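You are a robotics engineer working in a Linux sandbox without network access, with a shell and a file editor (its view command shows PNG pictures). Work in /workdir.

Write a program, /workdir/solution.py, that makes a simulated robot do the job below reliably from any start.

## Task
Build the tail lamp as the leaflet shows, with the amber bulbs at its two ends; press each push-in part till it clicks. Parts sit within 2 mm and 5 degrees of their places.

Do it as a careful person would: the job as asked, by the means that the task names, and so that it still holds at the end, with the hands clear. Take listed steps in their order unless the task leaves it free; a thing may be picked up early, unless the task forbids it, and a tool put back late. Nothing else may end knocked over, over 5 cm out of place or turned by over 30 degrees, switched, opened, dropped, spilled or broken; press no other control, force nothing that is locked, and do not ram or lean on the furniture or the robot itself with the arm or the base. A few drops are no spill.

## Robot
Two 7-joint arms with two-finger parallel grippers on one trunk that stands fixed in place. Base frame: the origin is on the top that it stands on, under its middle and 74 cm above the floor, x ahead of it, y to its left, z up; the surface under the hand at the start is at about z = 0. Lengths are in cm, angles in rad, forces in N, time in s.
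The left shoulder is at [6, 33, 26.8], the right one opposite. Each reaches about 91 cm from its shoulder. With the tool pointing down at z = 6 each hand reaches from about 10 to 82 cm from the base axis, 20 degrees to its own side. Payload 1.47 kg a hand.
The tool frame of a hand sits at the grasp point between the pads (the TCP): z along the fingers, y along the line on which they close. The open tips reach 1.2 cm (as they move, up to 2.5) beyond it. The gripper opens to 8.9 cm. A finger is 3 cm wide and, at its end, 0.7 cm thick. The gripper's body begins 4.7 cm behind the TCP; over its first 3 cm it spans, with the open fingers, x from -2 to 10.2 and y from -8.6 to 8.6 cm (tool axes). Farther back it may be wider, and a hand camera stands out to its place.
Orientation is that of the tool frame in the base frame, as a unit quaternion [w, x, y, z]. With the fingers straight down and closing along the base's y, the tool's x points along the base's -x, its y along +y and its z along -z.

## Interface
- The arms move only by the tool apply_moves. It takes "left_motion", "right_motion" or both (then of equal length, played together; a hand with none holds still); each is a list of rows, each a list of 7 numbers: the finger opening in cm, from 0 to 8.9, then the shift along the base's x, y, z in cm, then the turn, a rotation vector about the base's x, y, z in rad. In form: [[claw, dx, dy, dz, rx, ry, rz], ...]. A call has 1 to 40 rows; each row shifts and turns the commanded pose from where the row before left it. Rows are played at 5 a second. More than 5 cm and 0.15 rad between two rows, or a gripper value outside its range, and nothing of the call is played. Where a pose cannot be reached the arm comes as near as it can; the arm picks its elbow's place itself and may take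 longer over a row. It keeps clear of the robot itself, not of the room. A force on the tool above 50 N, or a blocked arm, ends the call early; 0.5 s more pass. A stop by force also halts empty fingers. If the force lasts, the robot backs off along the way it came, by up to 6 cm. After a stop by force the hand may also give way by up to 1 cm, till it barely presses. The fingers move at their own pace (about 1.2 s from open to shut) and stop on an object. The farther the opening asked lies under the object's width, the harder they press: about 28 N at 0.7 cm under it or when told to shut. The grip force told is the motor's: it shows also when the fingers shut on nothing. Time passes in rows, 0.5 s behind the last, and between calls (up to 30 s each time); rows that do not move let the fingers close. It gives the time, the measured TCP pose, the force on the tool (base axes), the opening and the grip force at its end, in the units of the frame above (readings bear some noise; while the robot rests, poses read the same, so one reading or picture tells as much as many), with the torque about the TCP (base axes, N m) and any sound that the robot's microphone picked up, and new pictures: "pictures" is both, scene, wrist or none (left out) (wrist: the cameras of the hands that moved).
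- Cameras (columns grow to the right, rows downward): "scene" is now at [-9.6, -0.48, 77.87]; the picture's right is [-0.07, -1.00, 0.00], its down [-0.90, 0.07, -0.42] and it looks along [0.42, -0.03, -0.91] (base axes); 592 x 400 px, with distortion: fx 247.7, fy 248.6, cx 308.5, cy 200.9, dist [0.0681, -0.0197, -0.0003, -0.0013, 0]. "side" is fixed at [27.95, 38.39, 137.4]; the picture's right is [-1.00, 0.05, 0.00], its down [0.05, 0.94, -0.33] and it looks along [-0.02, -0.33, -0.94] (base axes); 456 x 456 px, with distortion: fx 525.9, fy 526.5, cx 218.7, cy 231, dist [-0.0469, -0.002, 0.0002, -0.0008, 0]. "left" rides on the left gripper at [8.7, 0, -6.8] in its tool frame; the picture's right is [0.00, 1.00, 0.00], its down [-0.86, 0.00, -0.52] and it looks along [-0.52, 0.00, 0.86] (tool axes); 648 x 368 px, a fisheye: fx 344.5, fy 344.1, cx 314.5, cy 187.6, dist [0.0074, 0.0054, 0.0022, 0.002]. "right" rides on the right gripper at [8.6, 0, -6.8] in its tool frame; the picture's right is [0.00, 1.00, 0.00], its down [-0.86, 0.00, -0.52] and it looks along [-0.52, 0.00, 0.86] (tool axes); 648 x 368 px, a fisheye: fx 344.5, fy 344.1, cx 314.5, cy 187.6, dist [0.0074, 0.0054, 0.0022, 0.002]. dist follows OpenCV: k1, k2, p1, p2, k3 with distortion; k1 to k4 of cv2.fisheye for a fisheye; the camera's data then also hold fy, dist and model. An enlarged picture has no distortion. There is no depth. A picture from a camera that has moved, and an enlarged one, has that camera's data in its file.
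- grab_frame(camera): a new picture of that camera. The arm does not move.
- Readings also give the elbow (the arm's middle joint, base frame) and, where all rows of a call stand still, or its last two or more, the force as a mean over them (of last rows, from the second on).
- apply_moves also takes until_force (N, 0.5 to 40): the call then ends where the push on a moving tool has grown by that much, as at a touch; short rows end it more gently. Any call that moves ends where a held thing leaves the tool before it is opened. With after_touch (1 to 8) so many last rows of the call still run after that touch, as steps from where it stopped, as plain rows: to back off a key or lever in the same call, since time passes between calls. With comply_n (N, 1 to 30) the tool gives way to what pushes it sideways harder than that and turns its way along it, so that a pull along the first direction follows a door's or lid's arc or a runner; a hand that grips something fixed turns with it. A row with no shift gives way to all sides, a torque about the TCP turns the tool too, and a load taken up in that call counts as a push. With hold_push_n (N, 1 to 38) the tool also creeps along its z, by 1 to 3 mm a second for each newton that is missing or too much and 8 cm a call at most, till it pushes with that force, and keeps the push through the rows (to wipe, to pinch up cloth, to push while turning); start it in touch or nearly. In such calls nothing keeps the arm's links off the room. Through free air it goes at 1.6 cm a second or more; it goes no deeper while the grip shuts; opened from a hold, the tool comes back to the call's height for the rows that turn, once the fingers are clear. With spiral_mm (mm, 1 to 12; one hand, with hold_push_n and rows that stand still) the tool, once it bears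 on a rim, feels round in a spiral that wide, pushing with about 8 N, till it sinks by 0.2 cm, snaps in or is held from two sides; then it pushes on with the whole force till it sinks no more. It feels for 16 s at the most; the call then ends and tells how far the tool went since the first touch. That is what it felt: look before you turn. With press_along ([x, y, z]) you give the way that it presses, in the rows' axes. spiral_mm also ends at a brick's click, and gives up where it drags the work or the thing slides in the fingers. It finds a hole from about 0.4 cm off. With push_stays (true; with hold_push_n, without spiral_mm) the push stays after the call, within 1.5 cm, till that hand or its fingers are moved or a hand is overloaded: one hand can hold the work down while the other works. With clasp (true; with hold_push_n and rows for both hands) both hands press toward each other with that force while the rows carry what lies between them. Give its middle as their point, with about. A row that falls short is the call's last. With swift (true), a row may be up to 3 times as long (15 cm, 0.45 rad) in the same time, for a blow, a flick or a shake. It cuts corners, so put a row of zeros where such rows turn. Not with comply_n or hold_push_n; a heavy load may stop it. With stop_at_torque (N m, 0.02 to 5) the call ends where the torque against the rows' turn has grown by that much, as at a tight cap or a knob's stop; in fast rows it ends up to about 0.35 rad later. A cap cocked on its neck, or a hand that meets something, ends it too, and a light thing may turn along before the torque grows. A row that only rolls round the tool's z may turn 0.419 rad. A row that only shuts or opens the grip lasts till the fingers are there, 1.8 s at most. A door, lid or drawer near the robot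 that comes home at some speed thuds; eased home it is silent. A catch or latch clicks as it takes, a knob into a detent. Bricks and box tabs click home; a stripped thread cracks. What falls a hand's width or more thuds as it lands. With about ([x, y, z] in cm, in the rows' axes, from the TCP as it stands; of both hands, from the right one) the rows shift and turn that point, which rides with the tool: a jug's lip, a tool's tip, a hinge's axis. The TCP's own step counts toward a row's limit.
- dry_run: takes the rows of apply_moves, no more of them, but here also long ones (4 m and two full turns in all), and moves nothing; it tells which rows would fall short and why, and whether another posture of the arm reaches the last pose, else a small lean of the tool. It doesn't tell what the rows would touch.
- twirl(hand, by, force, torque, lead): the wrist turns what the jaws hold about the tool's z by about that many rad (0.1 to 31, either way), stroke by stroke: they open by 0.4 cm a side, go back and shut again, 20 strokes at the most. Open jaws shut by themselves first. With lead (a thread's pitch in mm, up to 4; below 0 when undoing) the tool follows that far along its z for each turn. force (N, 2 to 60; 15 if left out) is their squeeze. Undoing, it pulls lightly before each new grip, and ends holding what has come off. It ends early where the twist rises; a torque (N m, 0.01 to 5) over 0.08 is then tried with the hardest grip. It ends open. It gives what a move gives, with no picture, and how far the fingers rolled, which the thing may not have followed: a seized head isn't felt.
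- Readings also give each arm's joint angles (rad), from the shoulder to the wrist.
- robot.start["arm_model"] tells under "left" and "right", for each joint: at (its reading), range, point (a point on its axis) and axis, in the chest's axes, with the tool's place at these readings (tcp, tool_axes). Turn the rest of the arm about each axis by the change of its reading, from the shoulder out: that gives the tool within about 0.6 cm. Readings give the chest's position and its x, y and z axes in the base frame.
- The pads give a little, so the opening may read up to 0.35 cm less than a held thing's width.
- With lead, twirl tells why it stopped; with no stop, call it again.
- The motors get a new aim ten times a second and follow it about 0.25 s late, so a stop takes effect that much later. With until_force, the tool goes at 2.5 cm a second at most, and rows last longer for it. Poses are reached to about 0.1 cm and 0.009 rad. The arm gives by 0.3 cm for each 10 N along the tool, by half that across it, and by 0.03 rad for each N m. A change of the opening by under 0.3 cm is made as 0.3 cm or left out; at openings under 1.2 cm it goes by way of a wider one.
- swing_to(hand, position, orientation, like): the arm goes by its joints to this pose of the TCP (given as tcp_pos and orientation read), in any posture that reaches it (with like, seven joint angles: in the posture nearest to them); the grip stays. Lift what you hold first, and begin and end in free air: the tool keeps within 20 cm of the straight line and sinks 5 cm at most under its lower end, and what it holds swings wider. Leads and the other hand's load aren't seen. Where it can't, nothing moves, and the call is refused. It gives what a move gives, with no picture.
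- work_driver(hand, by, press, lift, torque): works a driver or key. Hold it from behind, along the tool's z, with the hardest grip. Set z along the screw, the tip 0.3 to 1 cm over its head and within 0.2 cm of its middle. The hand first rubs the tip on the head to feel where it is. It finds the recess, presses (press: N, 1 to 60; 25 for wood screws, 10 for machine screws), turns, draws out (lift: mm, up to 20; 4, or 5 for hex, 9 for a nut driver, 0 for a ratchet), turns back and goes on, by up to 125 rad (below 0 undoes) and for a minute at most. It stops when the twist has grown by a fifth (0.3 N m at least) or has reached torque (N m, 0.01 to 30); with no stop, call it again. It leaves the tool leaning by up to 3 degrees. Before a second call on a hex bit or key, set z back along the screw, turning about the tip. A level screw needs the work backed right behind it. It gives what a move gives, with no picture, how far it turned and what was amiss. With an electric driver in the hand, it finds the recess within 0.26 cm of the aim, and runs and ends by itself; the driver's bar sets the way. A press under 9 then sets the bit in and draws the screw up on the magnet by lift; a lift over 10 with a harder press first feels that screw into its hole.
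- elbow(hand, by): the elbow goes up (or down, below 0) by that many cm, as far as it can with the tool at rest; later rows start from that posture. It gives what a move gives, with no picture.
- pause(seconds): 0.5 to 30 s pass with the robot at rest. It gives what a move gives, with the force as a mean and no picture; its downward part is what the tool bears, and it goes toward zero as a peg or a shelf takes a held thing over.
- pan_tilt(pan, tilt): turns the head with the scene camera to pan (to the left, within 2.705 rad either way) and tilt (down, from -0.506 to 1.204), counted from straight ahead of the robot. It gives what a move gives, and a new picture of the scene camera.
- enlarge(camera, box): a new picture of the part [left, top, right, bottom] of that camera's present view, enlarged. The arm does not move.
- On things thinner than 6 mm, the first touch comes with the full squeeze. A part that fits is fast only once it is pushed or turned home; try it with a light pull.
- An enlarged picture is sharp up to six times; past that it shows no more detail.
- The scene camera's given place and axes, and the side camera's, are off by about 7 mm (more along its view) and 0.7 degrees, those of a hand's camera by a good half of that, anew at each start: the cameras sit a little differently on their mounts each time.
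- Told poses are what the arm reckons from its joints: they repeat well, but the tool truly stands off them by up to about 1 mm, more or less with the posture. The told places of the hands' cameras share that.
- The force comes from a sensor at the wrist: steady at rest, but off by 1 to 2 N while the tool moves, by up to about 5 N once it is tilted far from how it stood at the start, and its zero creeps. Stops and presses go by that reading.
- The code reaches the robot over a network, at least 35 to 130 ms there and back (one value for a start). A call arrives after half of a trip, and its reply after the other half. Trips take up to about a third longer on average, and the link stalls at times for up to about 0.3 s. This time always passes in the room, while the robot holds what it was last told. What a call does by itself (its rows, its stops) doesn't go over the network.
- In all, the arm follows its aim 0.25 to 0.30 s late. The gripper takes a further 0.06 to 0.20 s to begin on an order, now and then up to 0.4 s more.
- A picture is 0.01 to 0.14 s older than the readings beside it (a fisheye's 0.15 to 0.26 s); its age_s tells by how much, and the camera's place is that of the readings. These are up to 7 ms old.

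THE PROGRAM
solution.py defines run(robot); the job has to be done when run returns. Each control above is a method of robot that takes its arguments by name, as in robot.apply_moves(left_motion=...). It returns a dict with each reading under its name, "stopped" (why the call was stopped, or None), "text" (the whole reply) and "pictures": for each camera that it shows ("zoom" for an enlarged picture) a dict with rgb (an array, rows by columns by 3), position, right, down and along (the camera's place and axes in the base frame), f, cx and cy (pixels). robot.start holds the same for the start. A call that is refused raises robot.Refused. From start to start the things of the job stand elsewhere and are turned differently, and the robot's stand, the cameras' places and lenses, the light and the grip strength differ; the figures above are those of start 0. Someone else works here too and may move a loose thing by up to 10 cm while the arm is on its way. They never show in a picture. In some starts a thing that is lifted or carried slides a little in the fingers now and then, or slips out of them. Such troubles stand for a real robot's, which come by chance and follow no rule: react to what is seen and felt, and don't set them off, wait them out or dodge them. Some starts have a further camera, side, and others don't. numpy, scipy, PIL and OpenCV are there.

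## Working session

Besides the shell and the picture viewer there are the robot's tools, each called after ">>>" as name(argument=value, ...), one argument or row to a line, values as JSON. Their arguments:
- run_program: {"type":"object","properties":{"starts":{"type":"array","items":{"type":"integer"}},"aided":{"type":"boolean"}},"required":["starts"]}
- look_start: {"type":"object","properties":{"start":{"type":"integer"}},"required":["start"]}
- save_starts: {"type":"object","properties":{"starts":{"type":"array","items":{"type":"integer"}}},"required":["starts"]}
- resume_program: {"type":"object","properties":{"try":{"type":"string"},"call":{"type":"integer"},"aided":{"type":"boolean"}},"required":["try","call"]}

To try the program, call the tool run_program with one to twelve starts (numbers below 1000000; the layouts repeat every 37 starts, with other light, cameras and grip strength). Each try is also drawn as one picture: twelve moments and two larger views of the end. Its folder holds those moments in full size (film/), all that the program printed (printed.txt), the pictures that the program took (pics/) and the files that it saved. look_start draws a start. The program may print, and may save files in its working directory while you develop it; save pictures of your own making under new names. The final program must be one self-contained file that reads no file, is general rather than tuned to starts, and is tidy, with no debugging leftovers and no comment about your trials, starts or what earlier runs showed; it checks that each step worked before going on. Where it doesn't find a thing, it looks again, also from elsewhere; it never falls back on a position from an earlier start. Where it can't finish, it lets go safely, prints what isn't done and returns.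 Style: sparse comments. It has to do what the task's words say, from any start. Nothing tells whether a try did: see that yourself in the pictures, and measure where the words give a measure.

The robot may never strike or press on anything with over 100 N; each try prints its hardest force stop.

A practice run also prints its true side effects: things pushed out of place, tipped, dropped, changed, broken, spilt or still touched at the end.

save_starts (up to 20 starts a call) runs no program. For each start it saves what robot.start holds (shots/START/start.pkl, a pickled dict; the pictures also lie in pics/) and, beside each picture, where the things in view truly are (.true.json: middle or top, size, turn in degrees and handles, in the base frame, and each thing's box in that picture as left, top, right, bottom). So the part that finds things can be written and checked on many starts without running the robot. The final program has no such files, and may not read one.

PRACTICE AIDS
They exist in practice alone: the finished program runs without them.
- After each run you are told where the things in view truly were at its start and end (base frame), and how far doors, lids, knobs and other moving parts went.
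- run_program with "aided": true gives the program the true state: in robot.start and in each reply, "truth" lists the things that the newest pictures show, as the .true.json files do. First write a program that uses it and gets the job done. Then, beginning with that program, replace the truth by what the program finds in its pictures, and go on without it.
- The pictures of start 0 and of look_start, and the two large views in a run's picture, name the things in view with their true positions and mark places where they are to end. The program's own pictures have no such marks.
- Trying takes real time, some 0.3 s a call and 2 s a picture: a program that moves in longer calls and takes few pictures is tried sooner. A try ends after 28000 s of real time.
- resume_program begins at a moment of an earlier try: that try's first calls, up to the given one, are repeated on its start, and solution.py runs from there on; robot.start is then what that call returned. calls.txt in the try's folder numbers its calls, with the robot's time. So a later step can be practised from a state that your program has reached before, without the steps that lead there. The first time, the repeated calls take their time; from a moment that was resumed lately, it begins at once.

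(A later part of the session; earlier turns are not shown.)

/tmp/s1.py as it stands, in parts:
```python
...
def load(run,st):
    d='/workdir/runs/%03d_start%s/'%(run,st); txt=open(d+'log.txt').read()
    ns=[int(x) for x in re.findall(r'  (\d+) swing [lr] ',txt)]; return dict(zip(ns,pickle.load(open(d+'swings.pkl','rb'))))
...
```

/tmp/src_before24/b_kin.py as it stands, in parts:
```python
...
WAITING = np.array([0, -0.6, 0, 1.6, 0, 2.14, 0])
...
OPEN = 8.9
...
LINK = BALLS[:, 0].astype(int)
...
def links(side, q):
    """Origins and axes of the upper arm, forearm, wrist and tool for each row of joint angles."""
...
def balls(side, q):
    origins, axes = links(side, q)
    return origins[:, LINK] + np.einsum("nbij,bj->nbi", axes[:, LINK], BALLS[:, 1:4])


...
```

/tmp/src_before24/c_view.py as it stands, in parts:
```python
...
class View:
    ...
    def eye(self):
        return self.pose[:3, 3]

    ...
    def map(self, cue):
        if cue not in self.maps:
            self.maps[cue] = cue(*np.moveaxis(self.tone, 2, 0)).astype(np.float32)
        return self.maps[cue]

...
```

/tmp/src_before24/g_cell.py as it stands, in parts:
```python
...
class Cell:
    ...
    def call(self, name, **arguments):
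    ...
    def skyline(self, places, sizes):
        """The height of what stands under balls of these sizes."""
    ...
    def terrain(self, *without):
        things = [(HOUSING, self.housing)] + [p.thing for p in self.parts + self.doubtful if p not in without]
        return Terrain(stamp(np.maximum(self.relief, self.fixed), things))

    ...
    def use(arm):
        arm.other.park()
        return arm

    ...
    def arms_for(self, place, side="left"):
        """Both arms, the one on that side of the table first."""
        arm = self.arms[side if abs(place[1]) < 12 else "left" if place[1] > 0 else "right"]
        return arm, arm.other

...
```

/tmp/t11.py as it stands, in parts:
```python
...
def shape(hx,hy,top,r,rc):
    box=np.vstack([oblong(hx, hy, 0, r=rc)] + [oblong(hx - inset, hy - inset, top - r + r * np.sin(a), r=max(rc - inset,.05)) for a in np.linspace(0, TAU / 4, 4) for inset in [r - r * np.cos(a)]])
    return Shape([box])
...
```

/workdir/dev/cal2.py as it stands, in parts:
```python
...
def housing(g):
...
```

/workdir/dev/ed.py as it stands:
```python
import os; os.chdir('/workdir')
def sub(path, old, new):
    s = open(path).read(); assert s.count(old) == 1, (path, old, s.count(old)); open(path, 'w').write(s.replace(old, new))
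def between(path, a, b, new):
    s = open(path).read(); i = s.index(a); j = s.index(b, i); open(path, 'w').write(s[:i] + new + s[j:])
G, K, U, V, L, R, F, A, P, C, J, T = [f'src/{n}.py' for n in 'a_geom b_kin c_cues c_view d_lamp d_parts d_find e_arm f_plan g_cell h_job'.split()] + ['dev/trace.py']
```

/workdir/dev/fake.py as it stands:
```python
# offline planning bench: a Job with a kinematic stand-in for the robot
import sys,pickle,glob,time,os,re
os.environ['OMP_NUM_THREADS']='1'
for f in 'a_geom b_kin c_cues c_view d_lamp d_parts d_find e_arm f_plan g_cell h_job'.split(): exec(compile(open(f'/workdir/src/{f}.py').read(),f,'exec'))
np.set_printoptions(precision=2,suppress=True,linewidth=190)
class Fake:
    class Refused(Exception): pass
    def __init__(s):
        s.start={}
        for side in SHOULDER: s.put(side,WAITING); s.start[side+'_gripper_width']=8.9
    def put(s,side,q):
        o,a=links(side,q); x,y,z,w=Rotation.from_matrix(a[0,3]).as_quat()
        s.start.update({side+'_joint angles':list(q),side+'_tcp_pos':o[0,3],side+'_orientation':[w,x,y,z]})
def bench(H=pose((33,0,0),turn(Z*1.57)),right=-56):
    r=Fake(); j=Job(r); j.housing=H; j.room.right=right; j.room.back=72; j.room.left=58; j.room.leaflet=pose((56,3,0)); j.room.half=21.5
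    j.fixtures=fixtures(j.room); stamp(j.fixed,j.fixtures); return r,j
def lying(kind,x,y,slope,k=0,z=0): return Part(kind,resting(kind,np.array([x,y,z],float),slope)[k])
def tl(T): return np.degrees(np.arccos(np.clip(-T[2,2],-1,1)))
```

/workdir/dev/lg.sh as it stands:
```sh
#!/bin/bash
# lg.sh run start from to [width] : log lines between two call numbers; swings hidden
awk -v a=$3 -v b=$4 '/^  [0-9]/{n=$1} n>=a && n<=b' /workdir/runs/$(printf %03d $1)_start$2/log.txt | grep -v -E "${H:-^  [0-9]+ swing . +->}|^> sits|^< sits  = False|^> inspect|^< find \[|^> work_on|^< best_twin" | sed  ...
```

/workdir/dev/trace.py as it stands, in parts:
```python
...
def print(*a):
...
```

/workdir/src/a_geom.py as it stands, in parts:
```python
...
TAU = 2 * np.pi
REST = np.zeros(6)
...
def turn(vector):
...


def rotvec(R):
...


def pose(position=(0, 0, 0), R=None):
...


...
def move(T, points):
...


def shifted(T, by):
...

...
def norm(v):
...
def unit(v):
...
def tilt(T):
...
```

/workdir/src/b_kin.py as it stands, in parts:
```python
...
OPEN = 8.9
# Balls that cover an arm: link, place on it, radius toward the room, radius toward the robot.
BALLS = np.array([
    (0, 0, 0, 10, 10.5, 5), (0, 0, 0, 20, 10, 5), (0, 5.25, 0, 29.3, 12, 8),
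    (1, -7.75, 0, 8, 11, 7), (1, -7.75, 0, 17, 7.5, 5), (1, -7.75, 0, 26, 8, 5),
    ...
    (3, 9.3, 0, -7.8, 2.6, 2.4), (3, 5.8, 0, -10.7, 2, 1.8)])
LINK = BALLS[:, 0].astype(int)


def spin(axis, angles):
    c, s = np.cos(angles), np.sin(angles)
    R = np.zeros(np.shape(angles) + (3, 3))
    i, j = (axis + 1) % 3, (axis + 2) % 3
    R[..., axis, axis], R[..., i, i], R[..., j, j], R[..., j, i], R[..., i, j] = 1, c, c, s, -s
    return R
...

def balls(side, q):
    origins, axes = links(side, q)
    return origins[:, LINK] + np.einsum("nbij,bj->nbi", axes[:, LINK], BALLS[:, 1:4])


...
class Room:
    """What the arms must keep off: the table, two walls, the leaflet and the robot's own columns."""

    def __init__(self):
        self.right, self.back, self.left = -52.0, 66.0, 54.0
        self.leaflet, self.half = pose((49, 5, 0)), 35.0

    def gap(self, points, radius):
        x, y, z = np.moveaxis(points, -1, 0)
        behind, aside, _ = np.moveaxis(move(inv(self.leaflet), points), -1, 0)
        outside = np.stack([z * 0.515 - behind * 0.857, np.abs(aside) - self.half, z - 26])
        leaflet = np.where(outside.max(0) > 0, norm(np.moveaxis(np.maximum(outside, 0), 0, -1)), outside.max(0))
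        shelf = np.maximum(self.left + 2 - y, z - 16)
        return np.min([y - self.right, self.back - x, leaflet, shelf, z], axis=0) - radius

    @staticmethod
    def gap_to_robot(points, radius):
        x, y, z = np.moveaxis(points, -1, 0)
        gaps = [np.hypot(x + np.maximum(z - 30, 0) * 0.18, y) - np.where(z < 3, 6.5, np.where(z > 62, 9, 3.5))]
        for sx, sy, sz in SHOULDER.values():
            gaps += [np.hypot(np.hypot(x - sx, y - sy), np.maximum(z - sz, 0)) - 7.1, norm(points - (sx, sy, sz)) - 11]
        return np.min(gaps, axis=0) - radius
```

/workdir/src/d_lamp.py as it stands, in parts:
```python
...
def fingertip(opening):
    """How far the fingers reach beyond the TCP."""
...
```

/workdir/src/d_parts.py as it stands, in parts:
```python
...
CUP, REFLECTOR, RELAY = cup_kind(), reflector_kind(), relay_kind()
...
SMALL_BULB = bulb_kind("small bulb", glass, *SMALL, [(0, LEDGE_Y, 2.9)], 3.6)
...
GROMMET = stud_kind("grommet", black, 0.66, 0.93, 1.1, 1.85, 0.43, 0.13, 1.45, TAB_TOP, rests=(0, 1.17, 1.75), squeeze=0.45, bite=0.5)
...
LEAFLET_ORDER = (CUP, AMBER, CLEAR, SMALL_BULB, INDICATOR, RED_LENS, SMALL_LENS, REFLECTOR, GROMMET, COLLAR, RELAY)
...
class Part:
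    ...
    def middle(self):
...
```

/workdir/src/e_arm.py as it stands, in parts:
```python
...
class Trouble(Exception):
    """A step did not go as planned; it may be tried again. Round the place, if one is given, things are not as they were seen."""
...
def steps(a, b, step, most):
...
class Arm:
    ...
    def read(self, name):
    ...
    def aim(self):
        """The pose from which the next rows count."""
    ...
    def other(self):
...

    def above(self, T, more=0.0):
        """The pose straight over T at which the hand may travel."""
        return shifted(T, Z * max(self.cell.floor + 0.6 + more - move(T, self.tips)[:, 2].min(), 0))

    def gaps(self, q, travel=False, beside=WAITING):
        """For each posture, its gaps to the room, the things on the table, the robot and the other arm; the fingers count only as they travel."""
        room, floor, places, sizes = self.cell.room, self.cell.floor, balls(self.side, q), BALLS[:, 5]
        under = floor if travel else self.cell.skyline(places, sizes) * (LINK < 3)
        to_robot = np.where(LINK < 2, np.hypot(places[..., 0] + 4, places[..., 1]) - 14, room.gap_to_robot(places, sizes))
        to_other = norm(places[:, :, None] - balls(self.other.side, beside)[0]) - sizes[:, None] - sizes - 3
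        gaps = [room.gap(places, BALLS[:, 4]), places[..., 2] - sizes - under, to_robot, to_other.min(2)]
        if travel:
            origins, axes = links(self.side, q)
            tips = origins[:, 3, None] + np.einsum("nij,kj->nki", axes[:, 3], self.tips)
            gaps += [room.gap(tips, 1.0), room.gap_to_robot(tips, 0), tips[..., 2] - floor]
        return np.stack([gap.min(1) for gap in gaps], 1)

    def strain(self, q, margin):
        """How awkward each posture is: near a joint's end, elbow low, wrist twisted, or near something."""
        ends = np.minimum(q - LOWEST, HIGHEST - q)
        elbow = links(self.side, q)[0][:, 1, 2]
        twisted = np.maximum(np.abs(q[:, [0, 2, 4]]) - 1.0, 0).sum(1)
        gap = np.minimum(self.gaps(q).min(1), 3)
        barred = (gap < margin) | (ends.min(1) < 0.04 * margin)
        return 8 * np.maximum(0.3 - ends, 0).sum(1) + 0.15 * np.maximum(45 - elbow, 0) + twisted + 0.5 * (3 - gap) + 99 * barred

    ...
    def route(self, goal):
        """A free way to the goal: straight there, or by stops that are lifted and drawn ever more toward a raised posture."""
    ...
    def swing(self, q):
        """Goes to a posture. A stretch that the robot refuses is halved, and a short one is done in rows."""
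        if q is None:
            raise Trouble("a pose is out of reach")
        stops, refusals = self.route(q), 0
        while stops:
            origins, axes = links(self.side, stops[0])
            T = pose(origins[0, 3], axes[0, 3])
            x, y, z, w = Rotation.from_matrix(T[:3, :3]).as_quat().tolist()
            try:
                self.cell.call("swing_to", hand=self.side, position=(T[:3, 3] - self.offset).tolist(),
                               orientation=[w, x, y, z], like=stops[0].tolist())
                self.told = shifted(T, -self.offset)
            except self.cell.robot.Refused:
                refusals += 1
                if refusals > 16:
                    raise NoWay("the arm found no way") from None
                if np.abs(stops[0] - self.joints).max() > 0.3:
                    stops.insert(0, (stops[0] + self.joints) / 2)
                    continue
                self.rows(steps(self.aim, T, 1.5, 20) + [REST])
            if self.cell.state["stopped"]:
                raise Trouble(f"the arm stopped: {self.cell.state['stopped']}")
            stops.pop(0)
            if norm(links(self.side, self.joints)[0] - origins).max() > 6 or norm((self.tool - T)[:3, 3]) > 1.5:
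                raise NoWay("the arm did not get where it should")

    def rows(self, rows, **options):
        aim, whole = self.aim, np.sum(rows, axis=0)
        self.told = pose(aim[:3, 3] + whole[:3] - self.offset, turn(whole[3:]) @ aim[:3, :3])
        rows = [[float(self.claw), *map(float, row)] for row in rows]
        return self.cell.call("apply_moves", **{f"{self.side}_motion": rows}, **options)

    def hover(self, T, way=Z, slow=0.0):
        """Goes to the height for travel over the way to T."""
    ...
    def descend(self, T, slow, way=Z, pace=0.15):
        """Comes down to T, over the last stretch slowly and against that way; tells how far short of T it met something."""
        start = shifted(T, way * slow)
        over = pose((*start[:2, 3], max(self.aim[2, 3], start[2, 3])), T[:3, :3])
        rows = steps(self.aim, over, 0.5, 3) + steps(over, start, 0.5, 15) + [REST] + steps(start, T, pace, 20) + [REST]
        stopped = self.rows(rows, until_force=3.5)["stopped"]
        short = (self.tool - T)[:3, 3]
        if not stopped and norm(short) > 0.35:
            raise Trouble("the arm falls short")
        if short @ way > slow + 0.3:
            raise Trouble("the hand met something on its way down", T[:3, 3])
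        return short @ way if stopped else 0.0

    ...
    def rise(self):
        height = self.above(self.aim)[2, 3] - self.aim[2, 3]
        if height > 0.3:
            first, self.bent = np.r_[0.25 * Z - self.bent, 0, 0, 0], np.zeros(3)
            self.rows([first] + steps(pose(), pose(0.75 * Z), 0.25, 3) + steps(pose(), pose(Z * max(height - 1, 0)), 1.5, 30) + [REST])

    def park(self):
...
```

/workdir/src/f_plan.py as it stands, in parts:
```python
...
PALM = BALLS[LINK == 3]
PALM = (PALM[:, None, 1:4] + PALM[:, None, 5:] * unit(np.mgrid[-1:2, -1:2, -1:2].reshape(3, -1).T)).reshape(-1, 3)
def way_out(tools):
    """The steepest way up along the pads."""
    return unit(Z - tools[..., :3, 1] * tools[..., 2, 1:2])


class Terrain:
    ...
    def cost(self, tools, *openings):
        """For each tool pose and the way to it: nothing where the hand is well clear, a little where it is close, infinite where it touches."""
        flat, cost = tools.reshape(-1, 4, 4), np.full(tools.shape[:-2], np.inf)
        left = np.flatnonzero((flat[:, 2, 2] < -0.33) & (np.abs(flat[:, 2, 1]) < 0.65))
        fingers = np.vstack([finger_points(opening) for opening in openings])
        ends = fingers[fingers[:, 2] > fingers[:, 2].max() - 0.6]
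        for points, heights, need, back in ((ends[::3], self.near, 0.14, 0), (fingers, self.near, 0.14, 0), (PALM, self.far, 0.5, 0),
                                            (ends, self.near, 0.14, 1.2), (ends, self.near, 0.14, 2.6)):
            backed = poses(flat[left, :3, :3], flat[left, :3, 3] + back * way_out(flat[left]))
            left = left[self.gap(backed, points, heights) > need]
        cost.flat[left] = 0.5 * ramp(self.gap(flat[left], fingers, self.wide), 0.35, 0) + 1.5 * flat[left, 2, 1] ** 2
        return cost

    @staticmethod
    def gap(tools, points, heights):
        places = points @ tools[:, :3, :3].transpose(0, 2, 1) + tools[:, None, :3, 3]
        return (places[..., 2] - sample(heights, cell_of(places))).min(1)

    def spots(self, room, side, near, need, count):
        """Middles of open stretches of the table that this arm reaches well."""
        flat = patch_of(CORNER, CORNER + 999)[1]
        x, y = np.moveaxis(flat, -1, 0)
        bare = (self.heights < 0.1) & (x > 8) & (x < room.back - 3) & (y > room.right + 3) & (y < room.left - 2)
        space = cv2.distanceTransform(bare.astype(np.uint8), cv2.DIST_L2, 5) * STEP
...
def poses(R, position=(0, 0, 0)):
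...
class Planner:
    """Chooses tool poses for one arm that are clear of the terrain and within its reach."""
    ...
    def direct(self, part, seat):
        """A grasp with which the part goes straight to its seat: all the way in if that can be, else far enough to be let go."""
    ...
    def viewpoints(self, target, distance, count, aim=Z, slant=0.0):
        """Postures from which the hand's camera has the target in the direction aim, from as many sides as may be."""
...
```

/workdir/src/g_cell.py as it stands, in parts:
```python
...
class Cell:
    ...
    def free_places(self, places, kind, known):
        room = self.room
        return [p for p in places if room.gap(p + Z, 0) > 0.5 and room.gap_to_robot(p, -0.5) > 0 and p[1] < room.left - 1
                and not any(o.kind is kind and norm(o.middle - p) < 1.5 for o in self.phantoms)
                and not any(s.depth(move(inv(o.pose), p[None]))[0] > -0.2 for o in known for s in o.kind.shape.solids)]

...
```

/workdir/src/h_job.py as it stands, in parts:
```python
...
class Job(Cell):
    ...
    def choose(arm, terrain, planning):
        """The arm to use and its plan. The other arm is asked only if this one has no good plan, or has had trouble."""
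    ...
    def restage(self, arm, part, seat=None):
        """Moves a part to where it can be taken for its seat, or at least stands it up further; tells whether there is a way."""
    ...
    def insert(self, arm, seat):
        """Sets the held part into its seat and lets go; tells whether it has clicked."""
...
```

```bash
cd /workdir; cat src/a_geom.py | sed -n 1,100p; cat /tmp/t4.py
```

```text
"""Builds the tail lamp: finds every part by fitting its shape to the pictures, then fits them in the leaflet's order."""
import copy
import re

import cv2
import numpy as np
from scipy.spatial import ConvexHull
from scipy.spatial.transform import Rotation

X, Y, Z = np.eye(3)
TAU = 2 * np.pi
REST = np.zeros(6)


# ---------------------------------------------------------------- geometry (cm, rad; poses are 4 x 4)

def turn(vector):
    return cv2.Rodrigues(np.asarray(vector, float))[0]


def rotvec(R):
    return Rotation.from_matrix(R).as_rotvec()


def pose(position=(0, 0, 0), R=None):
    T = np.eye(4)
    T[:3, 3] = position
    if R is not None:
        T[:3, :3] = R
    return T


def inv(T):
    return pose(-T[:3, :3].T @ T[:3, 3], T[:3, :3].T)


def move(T, points):
    return np.asarray(points, float) @ T[:3, :3].T + T[:3, 3]


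def shifted(T, by):
    return pose(T[:3, 3] + by, T[:3, :3])


def nudged(T, step):
    return T @ pose(step[:3], turn(step[3:]))


def difference(A, B):
    D = inv(A) @ B
    return np.r_[D[:3, 3], rotvec(D[:3, :3])]


def norm(v):
    return np.linalg.norm(v, axis=-1)


def unit(v):
    return v / np.maximum(norm(v), 1e-9)[..., None]


def wrap(angle, period=TAU):
    return (angle + period / 2) % period - period / 2


def heading(T):
    return np.arctan2(T[1, 0], T[0, 0])


def tilt(T):
    return np.arccos(np.clip(T[2, 2], -1, 1))


def flat_on_table(T):
    return pose(T[:3, 3] * (1, 1, 0), turn(Z * heading(T)))


def ring(r, z, x=0.0, y=0.0, n=48):
    a = np.arange(n) * TAU / n
    return np.c_[x + r * np.cos(a), y + r * np.sin(a), np.full(n, z)]


def lathe(*profile, x=0.0, y=0.0, n=48):
    return np.vstack([ring(r, z, x, y, n) for r, z in profile])


def oblong(hx, hy, z, x=0.0, y=0.0, r=0.0):
    a = np.linspace(0, TAU / 4, 6 if r else 1)
    corners = [np.c_[sx * (hx - r) + r * np.cos(a + k * TAU / 4), sy * (hy - r) + r * np.sin(a + k * TAU / 4)]
               for k, (sx, sy) in enumerate(((1, 1), (-1, 1), (-1, -1), (1, -1)))]
    flat = np.vstack(corners) + (x, y)
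    return np.c_[flat, np.full(len(flat), z)]


def block(hx, hy, z0, z1, x=0.0, y=0.0, r=0.0):
    return np.vstack([oblong(hx, hy, z0, x, y, r), oblong(hx, hy, z1, x, y, r)])


def wire(corners, radius):
    cube = block(radius, radius, -radius, radius)
exec(open('/workdir/dev/fake.py').read())
r,j=bench(pose((29.34,-4.9,0),turn(Z*np.radians(-177))))
def chain(part,seat):
    j.loose=[part];t=time.time();txt=f'{part.kind.name} {part.middle.round(1)} t{np.degrees(tilt(part.pose)):.0f}:'
    for n in range(5):
        part.tries+=1
        arms=j.arms_for(part.middle,part.kind.side)
        arm,plan=j.choose(arms[0],j.terrain(part),lambda pl:pl.direct(part,j.housing@seat))
        if plan: txt+=f' DIRECT {arm.side[0]} t{tl(part.pose@plan[0]):.0f}';break
        g={}
        j.pick=lambda arm,part,gr,w: g.update(g=gr,a=arm.side[0],t=tl(part.pose@gr))
        def sd(arm,T): j.loose=[Part(part.kind,T@inv(g['g']))]; g['u']=tl(T)
        j.set_down=sd
        if not j.restage(arm,part,seat): txt+=' NONE';break
        part=j.loose[0];txt+=f" {g['a']}{g['t']:.0f}/{g['u']:.0f}>{part.middle[:2].round()}t{np.degrees(tilt(part.pose)):.0f}"
    print(txt,'%.0fs'%(time.time()-t),flush=True)
j.fitted=[Part(k,s) for k in LEAFLET_ORDER[:1] for s in k.seats]
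for k in range(0,12,2): chain(lying(AMBER,23.1,8.85,TAU/4,k),AMBER.seats[1])
for k in range(0,12,3): chain(lying(SMALL_BULB,18,40,TAU/4,k),SMALL_BULB.seats[0])
j.fitted=[Part(k,s) for k in LEAFLET_ORDER[:8] for s in k.seats]
for x,y in ((14.7,37.4),(24,53),(30,30)):
    for s in (0,1.17,np.pi): chain(lying(GROMMET,x,y,s),GROMMET.seats[0])
j.fitted=[Part(k,s) for k in LEAFLET_ORDER[:10] for s in k.seats]
for x,y in ((17,-37),(30,-30)):
    chain(lying(RELAY,x,y,0),RELAY.seats[0])
    for k in (0,3,6,9):
        p=lying(RELAY,x,y,TAU/4,k); p.pose=p.pose@pose(R=turn(Z*k*.37)); chain(p,RELAY.seats[0])
```

```bash
cd /workdir; python - <<'E'
import pickle,glob
n=0
for what,side,q,w,A,step,s in pickle.load(open(sorted(glob.glob('runs/025_start*/dry.pkl'))[0],'rb'))[:60]:
    if n<2 and 'fall short' in s: print(s[:900]); print('--'); n+=1
for what,side,q,w,A,step,s in pickle.load(open(sorted(glob.glob('runs/025_start*/dry.pkl'))[0],'rb')):
    if 'fall short' not in s: print(s[:500]); break
E
sh dev/lg.sh 24 47 355 392 200
```

```text
left hand would fall short: row 33, 34, 35, 36, 37, 38, 39, 40 (row 33: the arm would meet the robot's body; short by 0.6 cm and 0.0 rad; no clear posture reaches the last pose from here)
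--
left hand would fall short: row 33, 34, 35, 36, 37, 38, 39, 40 (row 33: the arm would meet the robot's body; short by 0.5 cm and 0.0 rad; no clear posture reaches the last pose from here)
--
every row is in reach
 355 l [0 0 0] -> [23.75 9.29 2.76] t0 F[0.1 0 0 ] w2.11 g0 
 356 l [0 0 7.74] -> [23.71 9.34 10.51] t0 F[0 0.3 -0.1] w2.11 g0 
< restage = True
< work_on = False
 357 l [0 0 0] -> [23.72 9.33 10.5 ] t0 F[0.2 0.2 -0.3] w8.89 g0 
< inspect = [left [V78 V79 V80]] <small bulb [24.39 9.17 0.66] t90 y90 s1.00>
< direct <small bulb [24.39 9.17 0.66] t90 y90 s1.00> {[29.25 0.29 2.9 ] t0 y-177} = None
< direct <small bulb [24.39 9.17 0.66] t90 y90 s1.00> {[29.25 0.29 2.9 ] t0 y-177} = None
> restage left <small bulb [24.39 9.17 0.66] t90 y90 s1.00> {[0 -5.3 2.9] t0 y0}
< direct <small bulb [31.2 9.3 1.25] t0 y90 s1.00> {[29.25 0.29 2.9 ] t0 y-177} = [0.93 {[0 0 3.66] t180 y180} 1.12 {[29.25 0.29 2.7 ] t0 y-177}] pitch -0 tip [0 0 1.16] pick tilt 0
< direct <small bulb [38.25 9.45 1.25] t0 y150 s1.00> {[29.25 0.29 2.9 ] t0 y-177} = [0.90 {[0 0 3.66] t180 y180} 1.12 {[29.25 0.29 2.7 ] t0 y-177}] pitch -0 tip [0 0 1.16] pick tilt 0
< direct <small bulb [24.15 9.3 1.25] t0 y120 s1.00> {[29.25 0.29 2.9 ] t0 y-177} = [1.05 {[0 0 3.66] t180 y180} 1.12 {[29.25 0.29 2.7 ] t0 y-177}] pitch -0 tip [0 0 1.16] pick tilt 0
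> pick left <small bulb [24.39 9.17 0.66] t90 y90 s1.00> {[-1.02 -1.77 3.02] t150 y-120} 1.12
 367 l [0 0 0] -> [22.49 8.41 11.21] t0 F[-0.1 0.1 0 ] w1.80 g0 
## Trying again: there is no free way for the arm.
 368 l [0 0 0] -> [22.49 8.41 11.2 ] t0 F[0 0 -0.1] w8.89 g0 
< inspect = [left [V81 V82 V83]] <small bulb [24.37 9.13 0.57] t89 y91 s1.00>
< direct <small bulb [24.37 9.13 0.57] t89 y91 s1.00> {[29.25 0.29 2.9 ] t0 y-177} = None
< direct <small bulb [24.37 9.13 0.57] t89 y91 s1.00> {[29.25 0.29 2.9 ] t0 y-177} = None
> restage left <small bulb [24.37 9.13 0.57] t89 y91 s1.00> {[0 -5.3 2.9] t0 y0}
< direct <small bulb [31.2 9.3 1.25] t0 y90 s1.00> {[29.25 0.29 2.9 ] t0 y-177} = [0.93 {[0 0 3.66] t180 y180} 1.12 {[29.25 0.29 2.7 ] t0 y-177}] pitch -0 tip [0 0 1.16] pick tilt 0
< direct <small bulb [38.25 9.45 1.25] t0 y60 s1.00> {[29.25 0.29 2.9 ] t0 y-177} = [0.90 {[0 0 3.66] t180 y180} 1.12 {[29.25 0.29 2.7 ] t0 y-177}] pitch -0 tip [0 0 1.16] pick tilt 0
< direct <small bulb [24.15 9.3 1.25] t0 y120 s1.00> {[29.25 0.29 2.9 ] t0 y-177} = [1.05 {[0 0 3.66] t180 y180} 1.12 {[29.25 0.29 2.7 ] t0 y-177}] pitch -0 tip [0 0 1.16] pick tilt 0
< direct <small bulb [29.25 -18.6 0.56] t90 y180 s1.00> {[29.25 0.29 2.9 ] t0 y-177} = None
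< direct <small bulb [29.25 -18.6 0.56] t90 y-120 s1.00> {[29.25 0.29 2.9 ] t0 y-177} = None
< direct <small bulb [29.25 -18.6 0.56] t90 y-0 s1.00> {[29.25 0.29 2.9 ] t0 y-177} = None
< direct <small bulb [38.25 -18.15 0.56] t90 y120 s1.00> {[29.25 0.29 2.9 ] t0 y-177} = None
< direct <small bulb [38.25 -18.15 0.56] t90 y180 s1.00> {[29.25 0.29 2.9 ] t0 y-177} = None
< direct <small bulb [38.25 -18.15 0.56] t90 y-60 s1.00> {[29.25 0.29 2.9 ] t0 y-177} = None
< direct <small bulb [29.85 8.55 0.56] t90 y150 s1.00> {[29.25 0.29 2.9 ] t0 y-177} = None
< direct <small bulb [29.85 8.55 0.56] t90 y90 s1.00> {[29.25 0.29 2.9 ] t0 y-177} = None
> pick left <small bulb [24.37 9.13 0.57] t89 y91 s1.00> {[-1.07 -1.86 3.2 ] t150 y-120} 1.12
 378 l [0 0 0] -> [24.4 11.02 11.3 ] t0 F[-0.1 0 0 ] w1.80 g0 
## Trying again: there is no free way for the arm.
 379 l [0 0 0] -> [24.4 11.01 11.3 ] t0 F[0.2 -0.1 0.1] w8.84 g0 
< inspect = [left [V84 V85 V86]] <small bulb [24.3 9.16 0.61] t89 y92 s1.00>
< direct <small bulb [24.3 9.16 0.61] t89 y92 s1.00> {[29.25 0.29 2.9 ] t0 y-177} = None
< direct <small bulb [24.3 9.16 0.61] t89 y92 s1.00> {[29.25 0.29 2.9 ] t0 y-177} = None
> restage left <small bulb [24.3 9.16 0.61] t89 y92 s1.00> {[0 -5.3 2.9] t0 y0}
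< direct <small bulb [31.2 9.3 0.56] t90 y-0 s1.00> {[29.25 0.29 2.9 ] t0 y-177} = None
< direct <small bulb [31.2 9.3 0.56] t90 y150 s1.00> {[29.25 0.29 2.9 ] t0 y-177} = None
< direct <small bulb [31.2 9.3 0.56] t90 y-90 s1.00> {[29.25 0.29 2.9 ] t0 y-177} = None
< direct <small bulb [38.25 9.45 0.56] t90 y30 s1.00> {[29.25 0.29 2.9 ] t0 y-177} = None
< direct <small bulb [38.25 9.45 0.56] t90 y120 s1.00> {[29.25 0.29 2.9 ] t0 y-177} = None
< direct <small bulb [38.25 9.45 0.56] t90 y180 s1.00> {[29.25 0.29 2.9 ] t0 y-177} = None
< direct <small bulb [24.15 9.3 0.56] t90 y-0 s1.00> {[29.25 0.29 2.9 ] t0 y-177} = None
< direct <small bulb [24.15 9.3 0.56] t90 y150 s1.00> {[29.25 0.29 2.9 ] t0 y-177} = None
< direct <small bulb [29.25 -18.6 0.56] t90 y180 s1.00> {[29.25 0.29 2.9 ] t0 y-177} = None
< direct <small bulb [29.25 -18.6 0.56] t90 y-120 s1.00> {[29.25 0.29 2.9 ] t0 y-177} = None
< direct <small bulb [29.25 -18.6 0.56] t90 y-0 s1.00> {[29.25 0.29 2.9 ] t0 y-177} = None
< direct <small bulb [38.25 -18.15 0.56] t90 y120 s1.00> {[29.25 0.29 2.9 ] t0 y-177} = None
< direct <small bulb [38.25 -18.15 0.56] t90 y180 s1.00> {[29.25 0.29 2.9 ] t0 y-177} = None
< direct <small bulb [38.25 -18.15 0.56] t90 y-60 s1.00> {[29.25 0.29 2.9 ] t0 y-177} = None
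< direct <small bulb [29.85 8.55 0.56] t90 y150 s1.00> {[29.25 0.29 2.9 ] t0 y-177} = None
< direct <small bulb [29.85 8.55 0.56] t90 y90 s1.00> {[29.25 0.29 2.9 ] t0 y-177} = None
> pick right <small bulb [24.3 9.16 0.61] t89 y92 s1.00> {[-1.05 -1.82 0.88] t90 y60} 1.12
 391 r [0 0 0] -> [26.08 -33.01 54.29] t0 F[-1.1 0.7 -0.2] w1.76 g0 
```

```bash
cd /workdir; cp -r src /tmp/src_before26; cat > /tmp/ed1.py <<'E'
exec(open('/workdir/dev/ed.py').read())
sub(K, '''# Balls that cover an arm: link, place on it, radius toward the room, radius toward the robot.
BALLS = np.array([
    (0, 0, 0, 10, 10.5, 5),''', '''# Balls that cover an arm: link, place on it, radius toward the walls, radius toward the table and the other arm.
BALLS = np.array([
    (0, 0, -5, -2, 9, 6.5), (0, 0, 0, 10, 10.5, 5),''')
sub(K, '''LINK = BALLS[:, 0].astype(int)
''', '''LINK = BALLS[:, 0].astype(int)
# Balls by which the robot keeps clear of itself: on the wrist and hand (link, place, radius), and fixed (place, radius).
GUARD = np.array([
    (2, 0, 0, 0, 5), (2, -7.6, 0, 0, 5), (2, -7.6, 0, 7, 4.2), (3, 0, 0, -13, 4.2), (3, 0, 0, -9, 3.9), (3, -2.1, 0, -10, 3.8),
    (3, 0, 5.7, -5.8, 1.3), (3, 0, -5.7, -5.8, 1.3), (3, 8.6, 0, -8.4, 2.2), (3, 5.8, 0, -10.7, 1.8)])
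FEET = np.array([(7.65, 33, 5.8, 7.8), (7.65, -33, 5.8, 7.8)])
BODY = np.array([*FEET, (0.5, 0, 3.75, 5.7)] + [(x, y, z, r) for y in (33, -33) for x, z, r in ((7.1, 15, 6.4), (6, 21, 6.5), (6, 27, 8.3))])
''')
sub(K, '''def balls(side, q):
    origins, axes = links(side, q)
    return origins[:, LINK] + np.einsum("nbij,bj->nbi", axes[:, LINK], BALLS[:, 1:4])
''', '''def balls(frames, table=BALLS):
    (origins, axes), link = frames, table[:, 0].astype(int)
    return origins[:, link] + np.einsum("nbij,bj->nbi", axes[:, link], table[:, 1:4])


def gap_to_robot(points, radius):
    x, y, z = np.moveaxis(points, -1, 0)
    trunk = np.hypot(x + 0.12 * z, y) - np.where(z > 62, 9, 3.3)
    return np.minimum(trunk, (norm(points[..., None, :] - BODY[:, :3]) - BODY[:, 3]).min(-1)) - radius


def uphill(places):
    """The way up from these places, for each cm of height: it leans away from the bulging foot of an arm."""
    out = (places[..., None, :] - FEET[:, :3]) * (1, 1, 0)
    return Z + (unit(out) * np.clip((11.5 - norm(out)) / 7, 0, 0.5)[..., None]).sum(-2)
''')
s=open(K).read(); i=s.index('\n    @staticmethod\n    def gap_to_robot'); open(K,'w').write(s[:i])
sub(K, "the table, two walls, the leaflet and the robot's own columns.", "the table, two walls and the leaflet.")
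between(A, "    def above(self", "    def strain(", '''    def above(self, T, more=0.0):
        """The pose over T at which the hand may travel."""
        return shifted(T, uphill(T[:3, 3]) * max(self.cell.floor + 0.6 + more - move(T, self.tips)[:, 2].min(), 0))

    def gaps(self, q, travel=False, beside=WAITING):
        """For each posture, its gaps to the room, the things on the table, the robot and the other arm; the fingers count only as they travel."""
        room, floor, frames, sizes = self.cell.room, self.cell.floor, links(self.side, q), BALLS[:, 5]
        places = balls(frames)
        under = floor if travel else self.cell.skyline(places, sizes) * (LINK < 3)
        to_head = np.hypot(places[:, LINK < 2, 0] + 4, places[:, LINK < 2, 1]) - 14
        to_robot = gap_to_robot(balls(frames, GUARD), GUARD[:, 4] + 0.6 * travel)
        to_other = norm(places[:, :, None] - balls(links(self.other.side, beside))[0]) - sizes[:, None] - sizes - 3
        gaps = [room.gap(places, BALLS[:, 4]), places[..., 2] - sizes - under, to_head, to_robot, to_other.min(2)]
        if travel:
            tips = balls(frames, np.insert(self.tips, 0, 3, axis=1))
            gaps += [room.gap(tips, 1.0), gap_to_robot(tips, 0), tips[..., 2] - floor]
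        return np.stack([gap.min(1) for gap in gaps], 1)

''')
sub(A, '''        over = pose((*start[:2, 3], max(self.aim[2, 3], start[2, 3])), T[:3, :3])
        rows = steps(self.aim, over, 0.5, 3) + steps(over, start, 0.5, 15) + [REST] + steps(start, T, pace, 20) + [REST]
''', '''        over = shifted(start, uphill(start[:3, 3]) * max(self.aim[2, 3] - start[2, 3], 0))
        rows = steps(self.aim, over, 0.5, 3) + steps(over, start, 0.5, 15) + [REST] + steps(start, T, pace, 20) + [REST]
        if "meet the robot" in self.cell.robot.dry_run(**self.motion(rows))["text"]:
            raise Trouble("the hand would meet the robot")
''')
sub(A, '''    def rows(self, rows, **options):
''', '''    def motion(self, rows):
        return {f"{self.side}_motion": [[float(self.claw), *map(float, row)] for row in rows]}

    def rows(self, rows, **options):
''')
sub(A, '''        rows = [[float(self.claw), *map(float, row)] for row in rows]
        return self.cell.call("apply_moves", **{f"{self.side}_motion": rows}, **options)
''', '''        return self.cell.call("apply_moves", **self.motion(rows), **options)
''')
sub(A, '''            first, self.bent = np.r_[0.25 * Z - self.bent, 0, 0, 0], np.zeros(3)
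            self.rows([first] + steps(pose(), pose(0.75 * Z), 0.25, 3) + steps(pose(), pose(Z * max(height - 1, 0)), 1.5, 30) + [REST])
''', '''            up, bent, self.bent = uphill(self.aim[:3, 3]), self.bent, np.zeros(3)
            slow = [np.r_[0.25 * up - bent * (k == 0), 0, 0, 0] for k in range(4)]
            self.rows(slow + steps(pose(), pose(up * max(height - 1, 0)), 1.5, 30) + [REST])
''')
sub(P, '''    return unit(Z - tools[..., :3, 1] * tools[..., 2, 1:2])
''', '''    up, across = uphill(tools[..., :3, 3]), tools[..., :3, 1]
    return unit(up - across * (up * across).sum(-1, keepdims=True))


def clear_of_robot(tools, opening):
    fingers = [(0, s * (opening / 2 + out), fingertip(opening) - back, 1.0) for s in (-1, 1) for out, back in ((-0.2, 0.9), (0.05, 1.9))]
    hand = np.vstack([fingers, GUARD[GUARD[:, 0] == 3, 1:]])
    return gap_to_robot(placed(tools, hand[:, :3]), hand[:, 3]).min(1) > 0.3


def placed(tools, points):
    return points @ tools[:, :3, :3].transpose(0, 2, 1) + tools[:, None, :3, 3]
''')
sub(P, '''            left = left[self.gap(backed, points, heights) > need]
''', '''            left = left[self.gap(backed, points, heights) > need]
            if points is ends:
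                left = left[clear_of_robot(flat[left], max(openings))]
''')
between(P, "        for points, heights, need, back in (", "        cost.flat[left]", '''        for points, heights, need in ((ends[::3], self.near, 0.14), (fingers, self.near, 0.14), (PALM, self.far, 0.5)):
            left = left[self.gap(flat[left], points, heights) > need]
        for back in (0, 1.2, 2.6):
            backed = poses(flat[left, :3, :3], flat[left, :3, 3] + back * way_out(flat[left]))
            left = left[(self.gap(backed, ends, self.near) > 0.14) & clear_of_robot(backed, max(openings))]
''')
sub(P, '''        places = points @ tools[:, :3, :3].transpose(0, 2, 1) + tools[:, None, :3, 3]
        return (places''', '''        places = placed(tools, points)
        return (places''')
sub(C, "room.gap_to_robot(p, -0.5) > 0", "gap_to_robot(p, 0.2) > 0")
E
python /tmp/ed1.py; grep -n "gap_to_robot\|balls(" src/*.py dev/trace.py dev/routes.py | cut -c1-140
cat > /tmp/t5.py <<'E'
exec(open('/workdir/dev/fake.py').read())
B=pickle.load(open('/workdir/dev/dry_b.pkl','rb'))
import collections
S=collections.defaultdict(list)
for what,side,q,w,T,sh,ang,d in B:
    f=links(side,q); g=gap_to_robot(balls(f,GUARD),GUARD[:,4]).min()
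    fingers = np.array([(0, s * (w / 2 + out), fingertip(w) - back, 1.0) for s in (-1, 1) for out, back in ((-0.2, 0.9), (0.05, 1.9))])
    g=min(g,gap_to_robot(move(T,fingers[:,:3]),1).min())
    o='left' if side=='right' else 'right'; sz=BALLS[:,5]
    g2=(norm(balls(f)[0][:,None]-balls(links(o,WAITING))[0])-sz[:,None]-sz-3).min()
    S[what].append(min(g,g2))
for k,v in S.items(): print(k,len(v),np.percentile(v,[1,5,25,50,75,95,99]).round(1))
E
python /tmp/t5.py
```

```text
src/b_kin.py:52:def balls(frames, table=BALLS):
src/b_kin.py:57:def gap_to_robot(points, radius):
src/e_arm.py:77:        places = balls(frames)
src/e_arm.py:80:        to_robot = gap_to_robot(balls(frames, GUARD), GUARD[:, 4] + 0.6 * travel)
src/e_arm.py:81:        to_other = norm(places[:, :, None] - balls(links(self.other.side, beside))[0]) - sizes[:, None] - sizes - 3
src/e_arm.py:84:            tips = balls(frames, np.insert(self.tips, 0, 3, axis=1))
src/e_arm.py:85:            gaps += [room.gap(tips, 1.0), gap_to_robot(tips, 0), tips[..., 2] - floor]
src/f_plan.py:70:    return gap_to_robot(placed(tools, hand[:, :3]), hand[:, 3]).min(1) > 0.3
src/g_cell.py:139:        return [p for p in places if room.gap(p + Z, 0) > 0.5 and gap_to_robot(p, 0.2) > 0 and p[1] < room.left - 1
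own 630 [-1.6 -1.  -0.3 -0.1  0.1  0.4  2.9]
trunk 515 [-1.6 -1.  -0.2 -0.1  0.1  0.4  0.6]
far 400 [-4.3 -3.5 -1.8 -0.4 -0.   0.2  0.3]
```

```bash
cd /workdir; cat > dev/chain.py <<'E'
# offline: plan chains with routes on a kinematic stand-in
exec(open('/workdir/dev/fake.py').read())
def fkT(side,q):
    o,a=links(side,q); return poses(a[:,3],o[:,3])
def track(side,q,T):
    for _ in range(60):
        Ts=fkT(side,q+np.vstack([np.zeros(7),1e-4*np.eye(7)]))
        e=np.r_[T[:3,3]-Ts[0,:3,3],10*rotvec(T[:3,:3]@Ts[0,:3,:3].T)]
        if norm(e)<.02: break
        J=np.array([np.r_[t[:3,3]-Ts[0,:3,3],10*rotvec(t[:3,:3]@Ts[0,:3,:3].T)] for t in Ts[1:]]).T/1e-4
        q=q+np.linalg.pinv(J)@(e*min(1,1.5/norm(e)))
    return q
WID=[0]; WORST=[9]
def _swing(a,q):
    if q is None: raise Trouble('a pose is out of reach')
    a.route(q); a.cell.robot.put(a.side,q)
def _rows(a,rows,**o):
    T=a.tool; q=a.joints
    for row in rows:
        T=pose(T[:3,3]+row[:3],turn(row[3:])@T[:3,:3]); q=track(a.side,q,T)
        w=a.claw; f=np.array([(0,s*(w/2+out),fingertip(w)-back) for s in(-1,1) for out,back in((-0.2,0.9),(0.05,1.9))])
        WORST[0]=min(WORST[0],gap_to_robot(balls(links(a.side,q),GUARD),GUARD[:,4]).min(),gap_to_robot(move(T,f),1).min())
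    a.cell.robot.put(a.side,q); a.cell.state[a.side+'_gripper_width']=max(a.claw,WID[0]); return {'stopped':None}
Arm.swing,Arm.rows=_swing,_rows; Fake.dry_run=lambda s,**k:{'text':''}
_pick=Job.pick; INFO=[]
def pick(j,arm,part,g,w): WID[0]=w; INFO.append(f' {arm.side[0]}{tl(part.pose@g):.0f}'); _pick(j,arm,part,g,w)
Job.pick=pick
_sd=Job.set_down
def sd(j,arm,T): INFO.append(f'/{tl(T):.0f}'); _sd(j,arm,T); j.loose[-1].pose=shifted(j.loose[-1].pose,.6*Z); p=j.loose[-1]; INFO.append(f'>{p.middle[:2].round()}t{np.degrees(tilt(p.pose)):.0f}')
Job.set_down=sd
def chain(j,part,seat,others=(),quiet=False):
    j.loose=[*others,part];t=time.time();INFO[:]=[f'{part.kind.name} {part.middle.round(1)} t{np.degrees(tilt(part.pose)):.0f} y{np.degrees(np.arctan2(part.pose[1,2],part.pose[0,2])):.0f}:']; WORST[0]=9; ok=False
    for a in j.arms.values(): a.part,a.shunned=None,[]; j.robot.put(a.side,WAITING)
    for n in range(5):
        part.tries+=1
        try:
            arms=j.arms_for(part.middle,part.kind.side); a=j.use(arms[0]); a.claw=OPEN
            st=Planner(a,j.terrain(part)).viewpoints(part.middle,19+part.kind.shape.radius,3)
            if st: a.swing(st[-1])
            arm,plan=j.choose(a,j.terrain(part),lambda pl:pl.direct(part,j.housing@seat))
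            if plan: j.pick(arm,part,*plan[:2]); arm.hover(plan[2]@plan[0]); INFO.append(' DIRECT'); ok=True; break
            if not j.restage(arm,part,seat): INFO.append(' NONE');break
            part=j.loose[-1]
        except Trouble as e:
            INFO.append(f' !{e}')
            if any(a.part for a in j.arms.values()): break
            for a in j.arms.values(): a.shunned,a.goal=a.shunned+[a.goal]*(a.goal is not None),None
    if not quiet or not ok or any('!' in x for x in INFO) or WORST[0]<.1: print(''.join(INFO),'gap %.1f %.0fs'%(WORST[0],time.time()-t),flush=True)
    return ok
def upto(j,kind): j.fitted=[Part(k,s) for k in LEAFLET_ORDER[:LEAFLET_ORDER.index(kind)] for s in k.seats]
E
cat > /tmp/t6.py <<'E'
exec(open('/workdir/dev/chain.py').read())
r,j=bench(pose((29.34,-4.9,0),turn(Z*np.radians(-177))))
upto(j,SMALL_BULB)
for k in range(0,12,1): chain(j,lying(SMALL_BULB,24.4,9.2,TAU/4,k),SMALL_BULB.seats[0])
upto(j,GROMMET)
for x,y in ((14.9,36.4),(15.3,29.9),(24,53)):
    for s in (0,1.17,np.pi): chain(j,lying(GROMMET,x,y,s),GROMMET.seats[0])
upto(j,RELAY)
for k in range(0,12,2): chain(j,lying(RELAY,17.2,-33.6,TAU/4,k),RELAY.seats[0])
E
python /tmp/t6.py
```

```text
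small bulb [24.4  9.2  0.6] t90 y0: r0/0>[ 31. -18.]t90 r60/30>[ 31. -18.]t0 r0 DIRECT gap 8.4 10s
small bulb [24.4  9.2  0.6] t90 y30: l60/30>[31. 13.]t0 l0 DIRECT gap 9.0 3s
small bulb [24.4  9.2  0.6] t90 y60: l60/30>[31. 13.]t0 l0 DIRECT gap 9.0 3s
small bulb [24.4  9.2  0.6] t90 y90: r60/30>[ 35. -24.]t0 r0 DIRECT gap 3.6 7s
small bulb [24.4  9.2  0.6] t90 y120: r0/0>[ 31. -18.]t90 r60/30>[ 31. -18.]t0 r0 DIRECT gap 8.4 10s
small bulb [24.4  9.2  0.6] t90 y150: r0/0>[ 31. -18.]t90 r60/30>[ 31. -18.]t0 r0 DIRECT gap 8.4 10s
small bulb [24.4  9.2  0.6] t90 y180: l60/30>[31. 13.]t0 l0 DIRECT gap 1.4 4s
small bulb [24.4  9.2  0.6] t90 y-150: r0/0>[ 31. -18.]t90 r60/30>[ 31. -18.]t0 r0 DIRECT gap 8.4 10s
small bulb [24.4  9.2  0.6] t90 y-120: r0/0>[ 31. -18.]t90 r60/30>[ 31. -18.]t0 r0 DIRECT gap 8.4 10s
small bulb [24.4  9.2  0.6] t90 y-90: r0/0>[ 31. -18.]t90 r60/30>[ 31. -18.]t0 r0 DIRECT gap 8.4 9s
small bulb [24.4  9.2  0.6] t90 y-60: r0/0>[ 31. -18.]t90 r60/30>[ 31. -18.]t0 r0 DIRECT gap 8.4 10s
small bulb [24.4  9.2  0.6] t90 y-30: r0/0>[ 31. -18.]t90 r60/30>[ 31. -18.]t0 r0 DIRECT gap 8.3 9s
grommet [14.9 36.4  0.9] t0 y0: r20 DIRECT gap 0.3 2s
grommet [14.9 36.4  1. ] t67 y0: l37/30>[31. 13.]t0 l0 DIRECT gap 0.3 8s
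grommet [14.9 36.4  0.9] t180 y0: NONE gap 9.0 14s
grommet [15.3 29.9  0.9] t0 y0: l30/30>[31. 13.]t0 l0 DIRECT gap 0.4 9s
grommet [15.3 29.9  1. ] t67 y0: l57 DIRECT gap 0.3 1s
grommet [15.3 29.9  0.9] t180 y0: NONE gap 9.0 14s
grommet [24.  53.   0.9] t0 y0: l0 DIRECT gap 9.0 3s
grommet [24. 53.  1.] t67 y0: NONE gap 9.0 22s
grommet [24.  53.   0.9] t180 y0: l60/20>[31. 13.]t100 l10/23>[31. 13.]t67 r48 DIRECT gap 4.5 18s
relay [ 17.2 -33.6   1.5] t90 y0: r50/40>[ 39. -19.]t0 r20 DIRECT gap 1.5 3s
relay [ 17.2 -33.6   1.5] t90 y60: r50/40>[ 31. -27.]t0 r20 DIRECT gap 0.3 3s
relay [ 17.2 -33.6   1.5] t90 y120: r33/30>[ 39. -19.]t90 r20/70>[ 32. -19.]t0 r20 DIRECT gap 0.3 19s
relay [ 17.2 -33.6   1.5] t90 y180: r40/40>[ 39. -19.]t90 r20/70>[ 32. -19.]t0 r20 DIRECT gap 0.7 19s
relay [ 17.2 -33.6   1.5] t90 y-120: l42/40>[31. 13.]t90 l50/40>[30. 20.]t0 l20 DIRECT gap 0.3 17s
relay [ 17.2 -33.6   1.5] t90 y-60: r30 !there is no free way for the arm r33/60>[ 31. -27.]t0 l20 DIRECT gap 0.8 24s
```

```bash
cd /workdir; cat > /tmp/t7.py <<'E'
exec(open('/workdir/dev/chain.py').read())
r,j=bench(pose((29.34,-4.9,0),turn(Z*np.radians(-177))))
_r=Arm.route
def route(a,goal):
    try: return _r(a,goal)
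    except NoWay:
        s=a.joints; print(a.side,'start',s,'goal',goal); t=np.linspace(0,1,11)[:,None]; q=s+(goal-s)*t
        print(np.c_[a.gaps(q,True,a.other.joints),links(a.side,q)[0][:,3]].round(1)); raise
Arm.route=route
upto(j,RELAY)
chain(j,lying(RELAY,17.2,-33.6,TAU/4,10),RELAY.seats[0])
E
python /tmp/t7.py; grep -n "def measure_room" -A40 src/d_lamp.py | head -70
```

```text
right start [-0.98 -0.76  0.93  2.77  0.41  1.49  2.6 ] goal [ 1.38  1.46 -2.02  2.86  0.86  2.05 -0.52]
[[  8.8   6.1   2.2   1.5  30.3   8.6   4.6   1.6  21.2 -33.9  12.7]
 [  8.6   3.4   9.3   1.4  37.3   8.2   3.7   1.1  20.  -28.4  13.2]
 [  8.8   1.4  16.2   1.9  41.6   9.    4.5   2.   17.9 -24.3  14.1]
 [  7.7   0.   19.5  -0.8  41.6  10.    6.1   2.9  15.6 -21.8  14.7]
 [  6.5  -1.1  20.9  -2.9  42.2  10.2   6.7   3.1  13.5 -20.8  14.6]
 [  4.8  -2.5  21.   -6.1  43.1   9.4   6.    2.4  11.8 -21.1  13.6]
 [  3.6  -4.   20.1  -8.8  43.2   7.5   4.7   0.4  10.5 -22.8  11.7]
 [  1.   -4.9  18.1  -6.6  38.2   5.2   1.5  -1.9  10.1 -25.9   9.8]
 [ -1.4  -5.   14.3  -5.3  33.3   3.7  -2.9  -3.4  11.1 -29.9   8.6]
 [ -1.   -2.6   9.8  -1.5  25.3   4.3  -4.7  -2.7  14.1 -33.7   9.1]
 [  2.9   3.3   5.3   3.   18.    7.7   0.8   0.6  18.7 -35.4  11.6]]
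relay [ 17.2 -33.6   1.5] t90 y-60: r30 !there is no free way for the arm r33/60>[ 31. -27.]t0 l20 DIRECT gap 0.8 24s
90:def measure_room(room, whole, near):
91-    """The walls stand where the table's green ends; the leaflet is a white line 42 cm long on it."""
92-    grid, plan, seen = plan_of(whole, whole.map(green), (45, 0), (45, 80), 0, 0.5)
93-    _, labels, stats, _ = cv2.connectedComponentsWithStats(((plan > 0.5) & seen).astype(np.uint8))
94-    table = (stats[labels, cv2.CC_STAT_AREA] > 1200) & (labels > 0)
95-    x, y = np.where(table, grid[..., 0], 0), np.where(table, grid[..., 1], 0)
96-    ahead, beside = (grid[0, :, 0] > 40) & (grid[0, :, 0] < 68), np.abs(np.abs(grid[:, 0, 1]) - 40) < 10
97-    room.right = min(room.right, np.percentile(y.min(0)[ahead], 30) + 1)
98-    room.left = np.clip(np.percentile(y.max(0)[ahead], 60), room.left, 62)
99-    room.back = max(room.back, np.percentile(x.max(1)[beside], 70) - 1)
100-    foot = [(0.5, y, 0) for y in np.linspace(-20.3, 20.3, 15)]
101-    before = [(-0.5, y, 0) for y in np.linspace(-20, 20, 15)] + [(0.4, y, 0) for y in (-23, -22.2, -21.8, 21.8, 22.2, 23)]
102-    paper = near.map(grey) * ramp(near.map(light), 4.6, 4.9)
103-    score, T = locate(near, [(paper, np.array(foot)), (1 - paper, np.array(before))], (55, 0), (12, 25), np.arange(-0.3, 0.31, 0.015))
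104-    if score > 0.4:
105-        room.leaflet, room.half = T, 21.5
106-
107-
108-def fixtures(room):
109-    stand = np.vstack([oblong(9, room.half, 0, 8.6), oblong(0.5, room.half, 26, 15.5)])
110-    column = Shape([lathe((7.0, 0), (7.0, 1.6), n=24), lathe((5.0, 0), (5.0, 22), n=24)])
111-    return [(Shape([stand]), room.leaflet), (Shape([lathe((6.5, 0), (6.5, 3), n=16), lathe((3.5, 0), (3.5, 30), n=16)]), pose()),
112-            *((column, pose(place * (1, 1, 0))) for place in SHOULDER.values())]
113-
114-
115-def calibrate(views, rough):
116-    """The hand camera's true place on its mount, and the housing's pose, from views all round the housing."""
117-    placed = []
118-    for view in views:
119-        T = spot_housing(view, rough[:2, 3], (4, 4), heading(rough) + np.arange(-0.12, 0.121, 0.015))
120-        if T is None:
121-            return None
122-        T = fit([view], [(WHITE_PIECES, light)], T, (0.5, 0.5, 0.8, 0.008, 0.008, 0.03), (0.7, 0.5, 0.3, 0.2))
123-        placed.append(fit([view], [(HOUSING, None)], T, (0.1, 0.1, 0.2, 0.008, 0.008, 0.005), (0.12, 0.1)))
124-    spread = np.r_[0.5, 0.5, 0.5, 0.008, 0.008, 0.008, 2, 2, 0.01, 1e-4, 1e-4, 0.05, np.full(3 * len(views), 0.03)]
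125-
126-    def scene(x):
127-        cameras = [shifted(nudged(view.told, x[:6]), x[12 + 3 * k:15 + 3 * k]) for k, view in enumerate(views)]
128-        return cameras, nudged(rough, x[6:12])
129-
130-    def errors(x):
```

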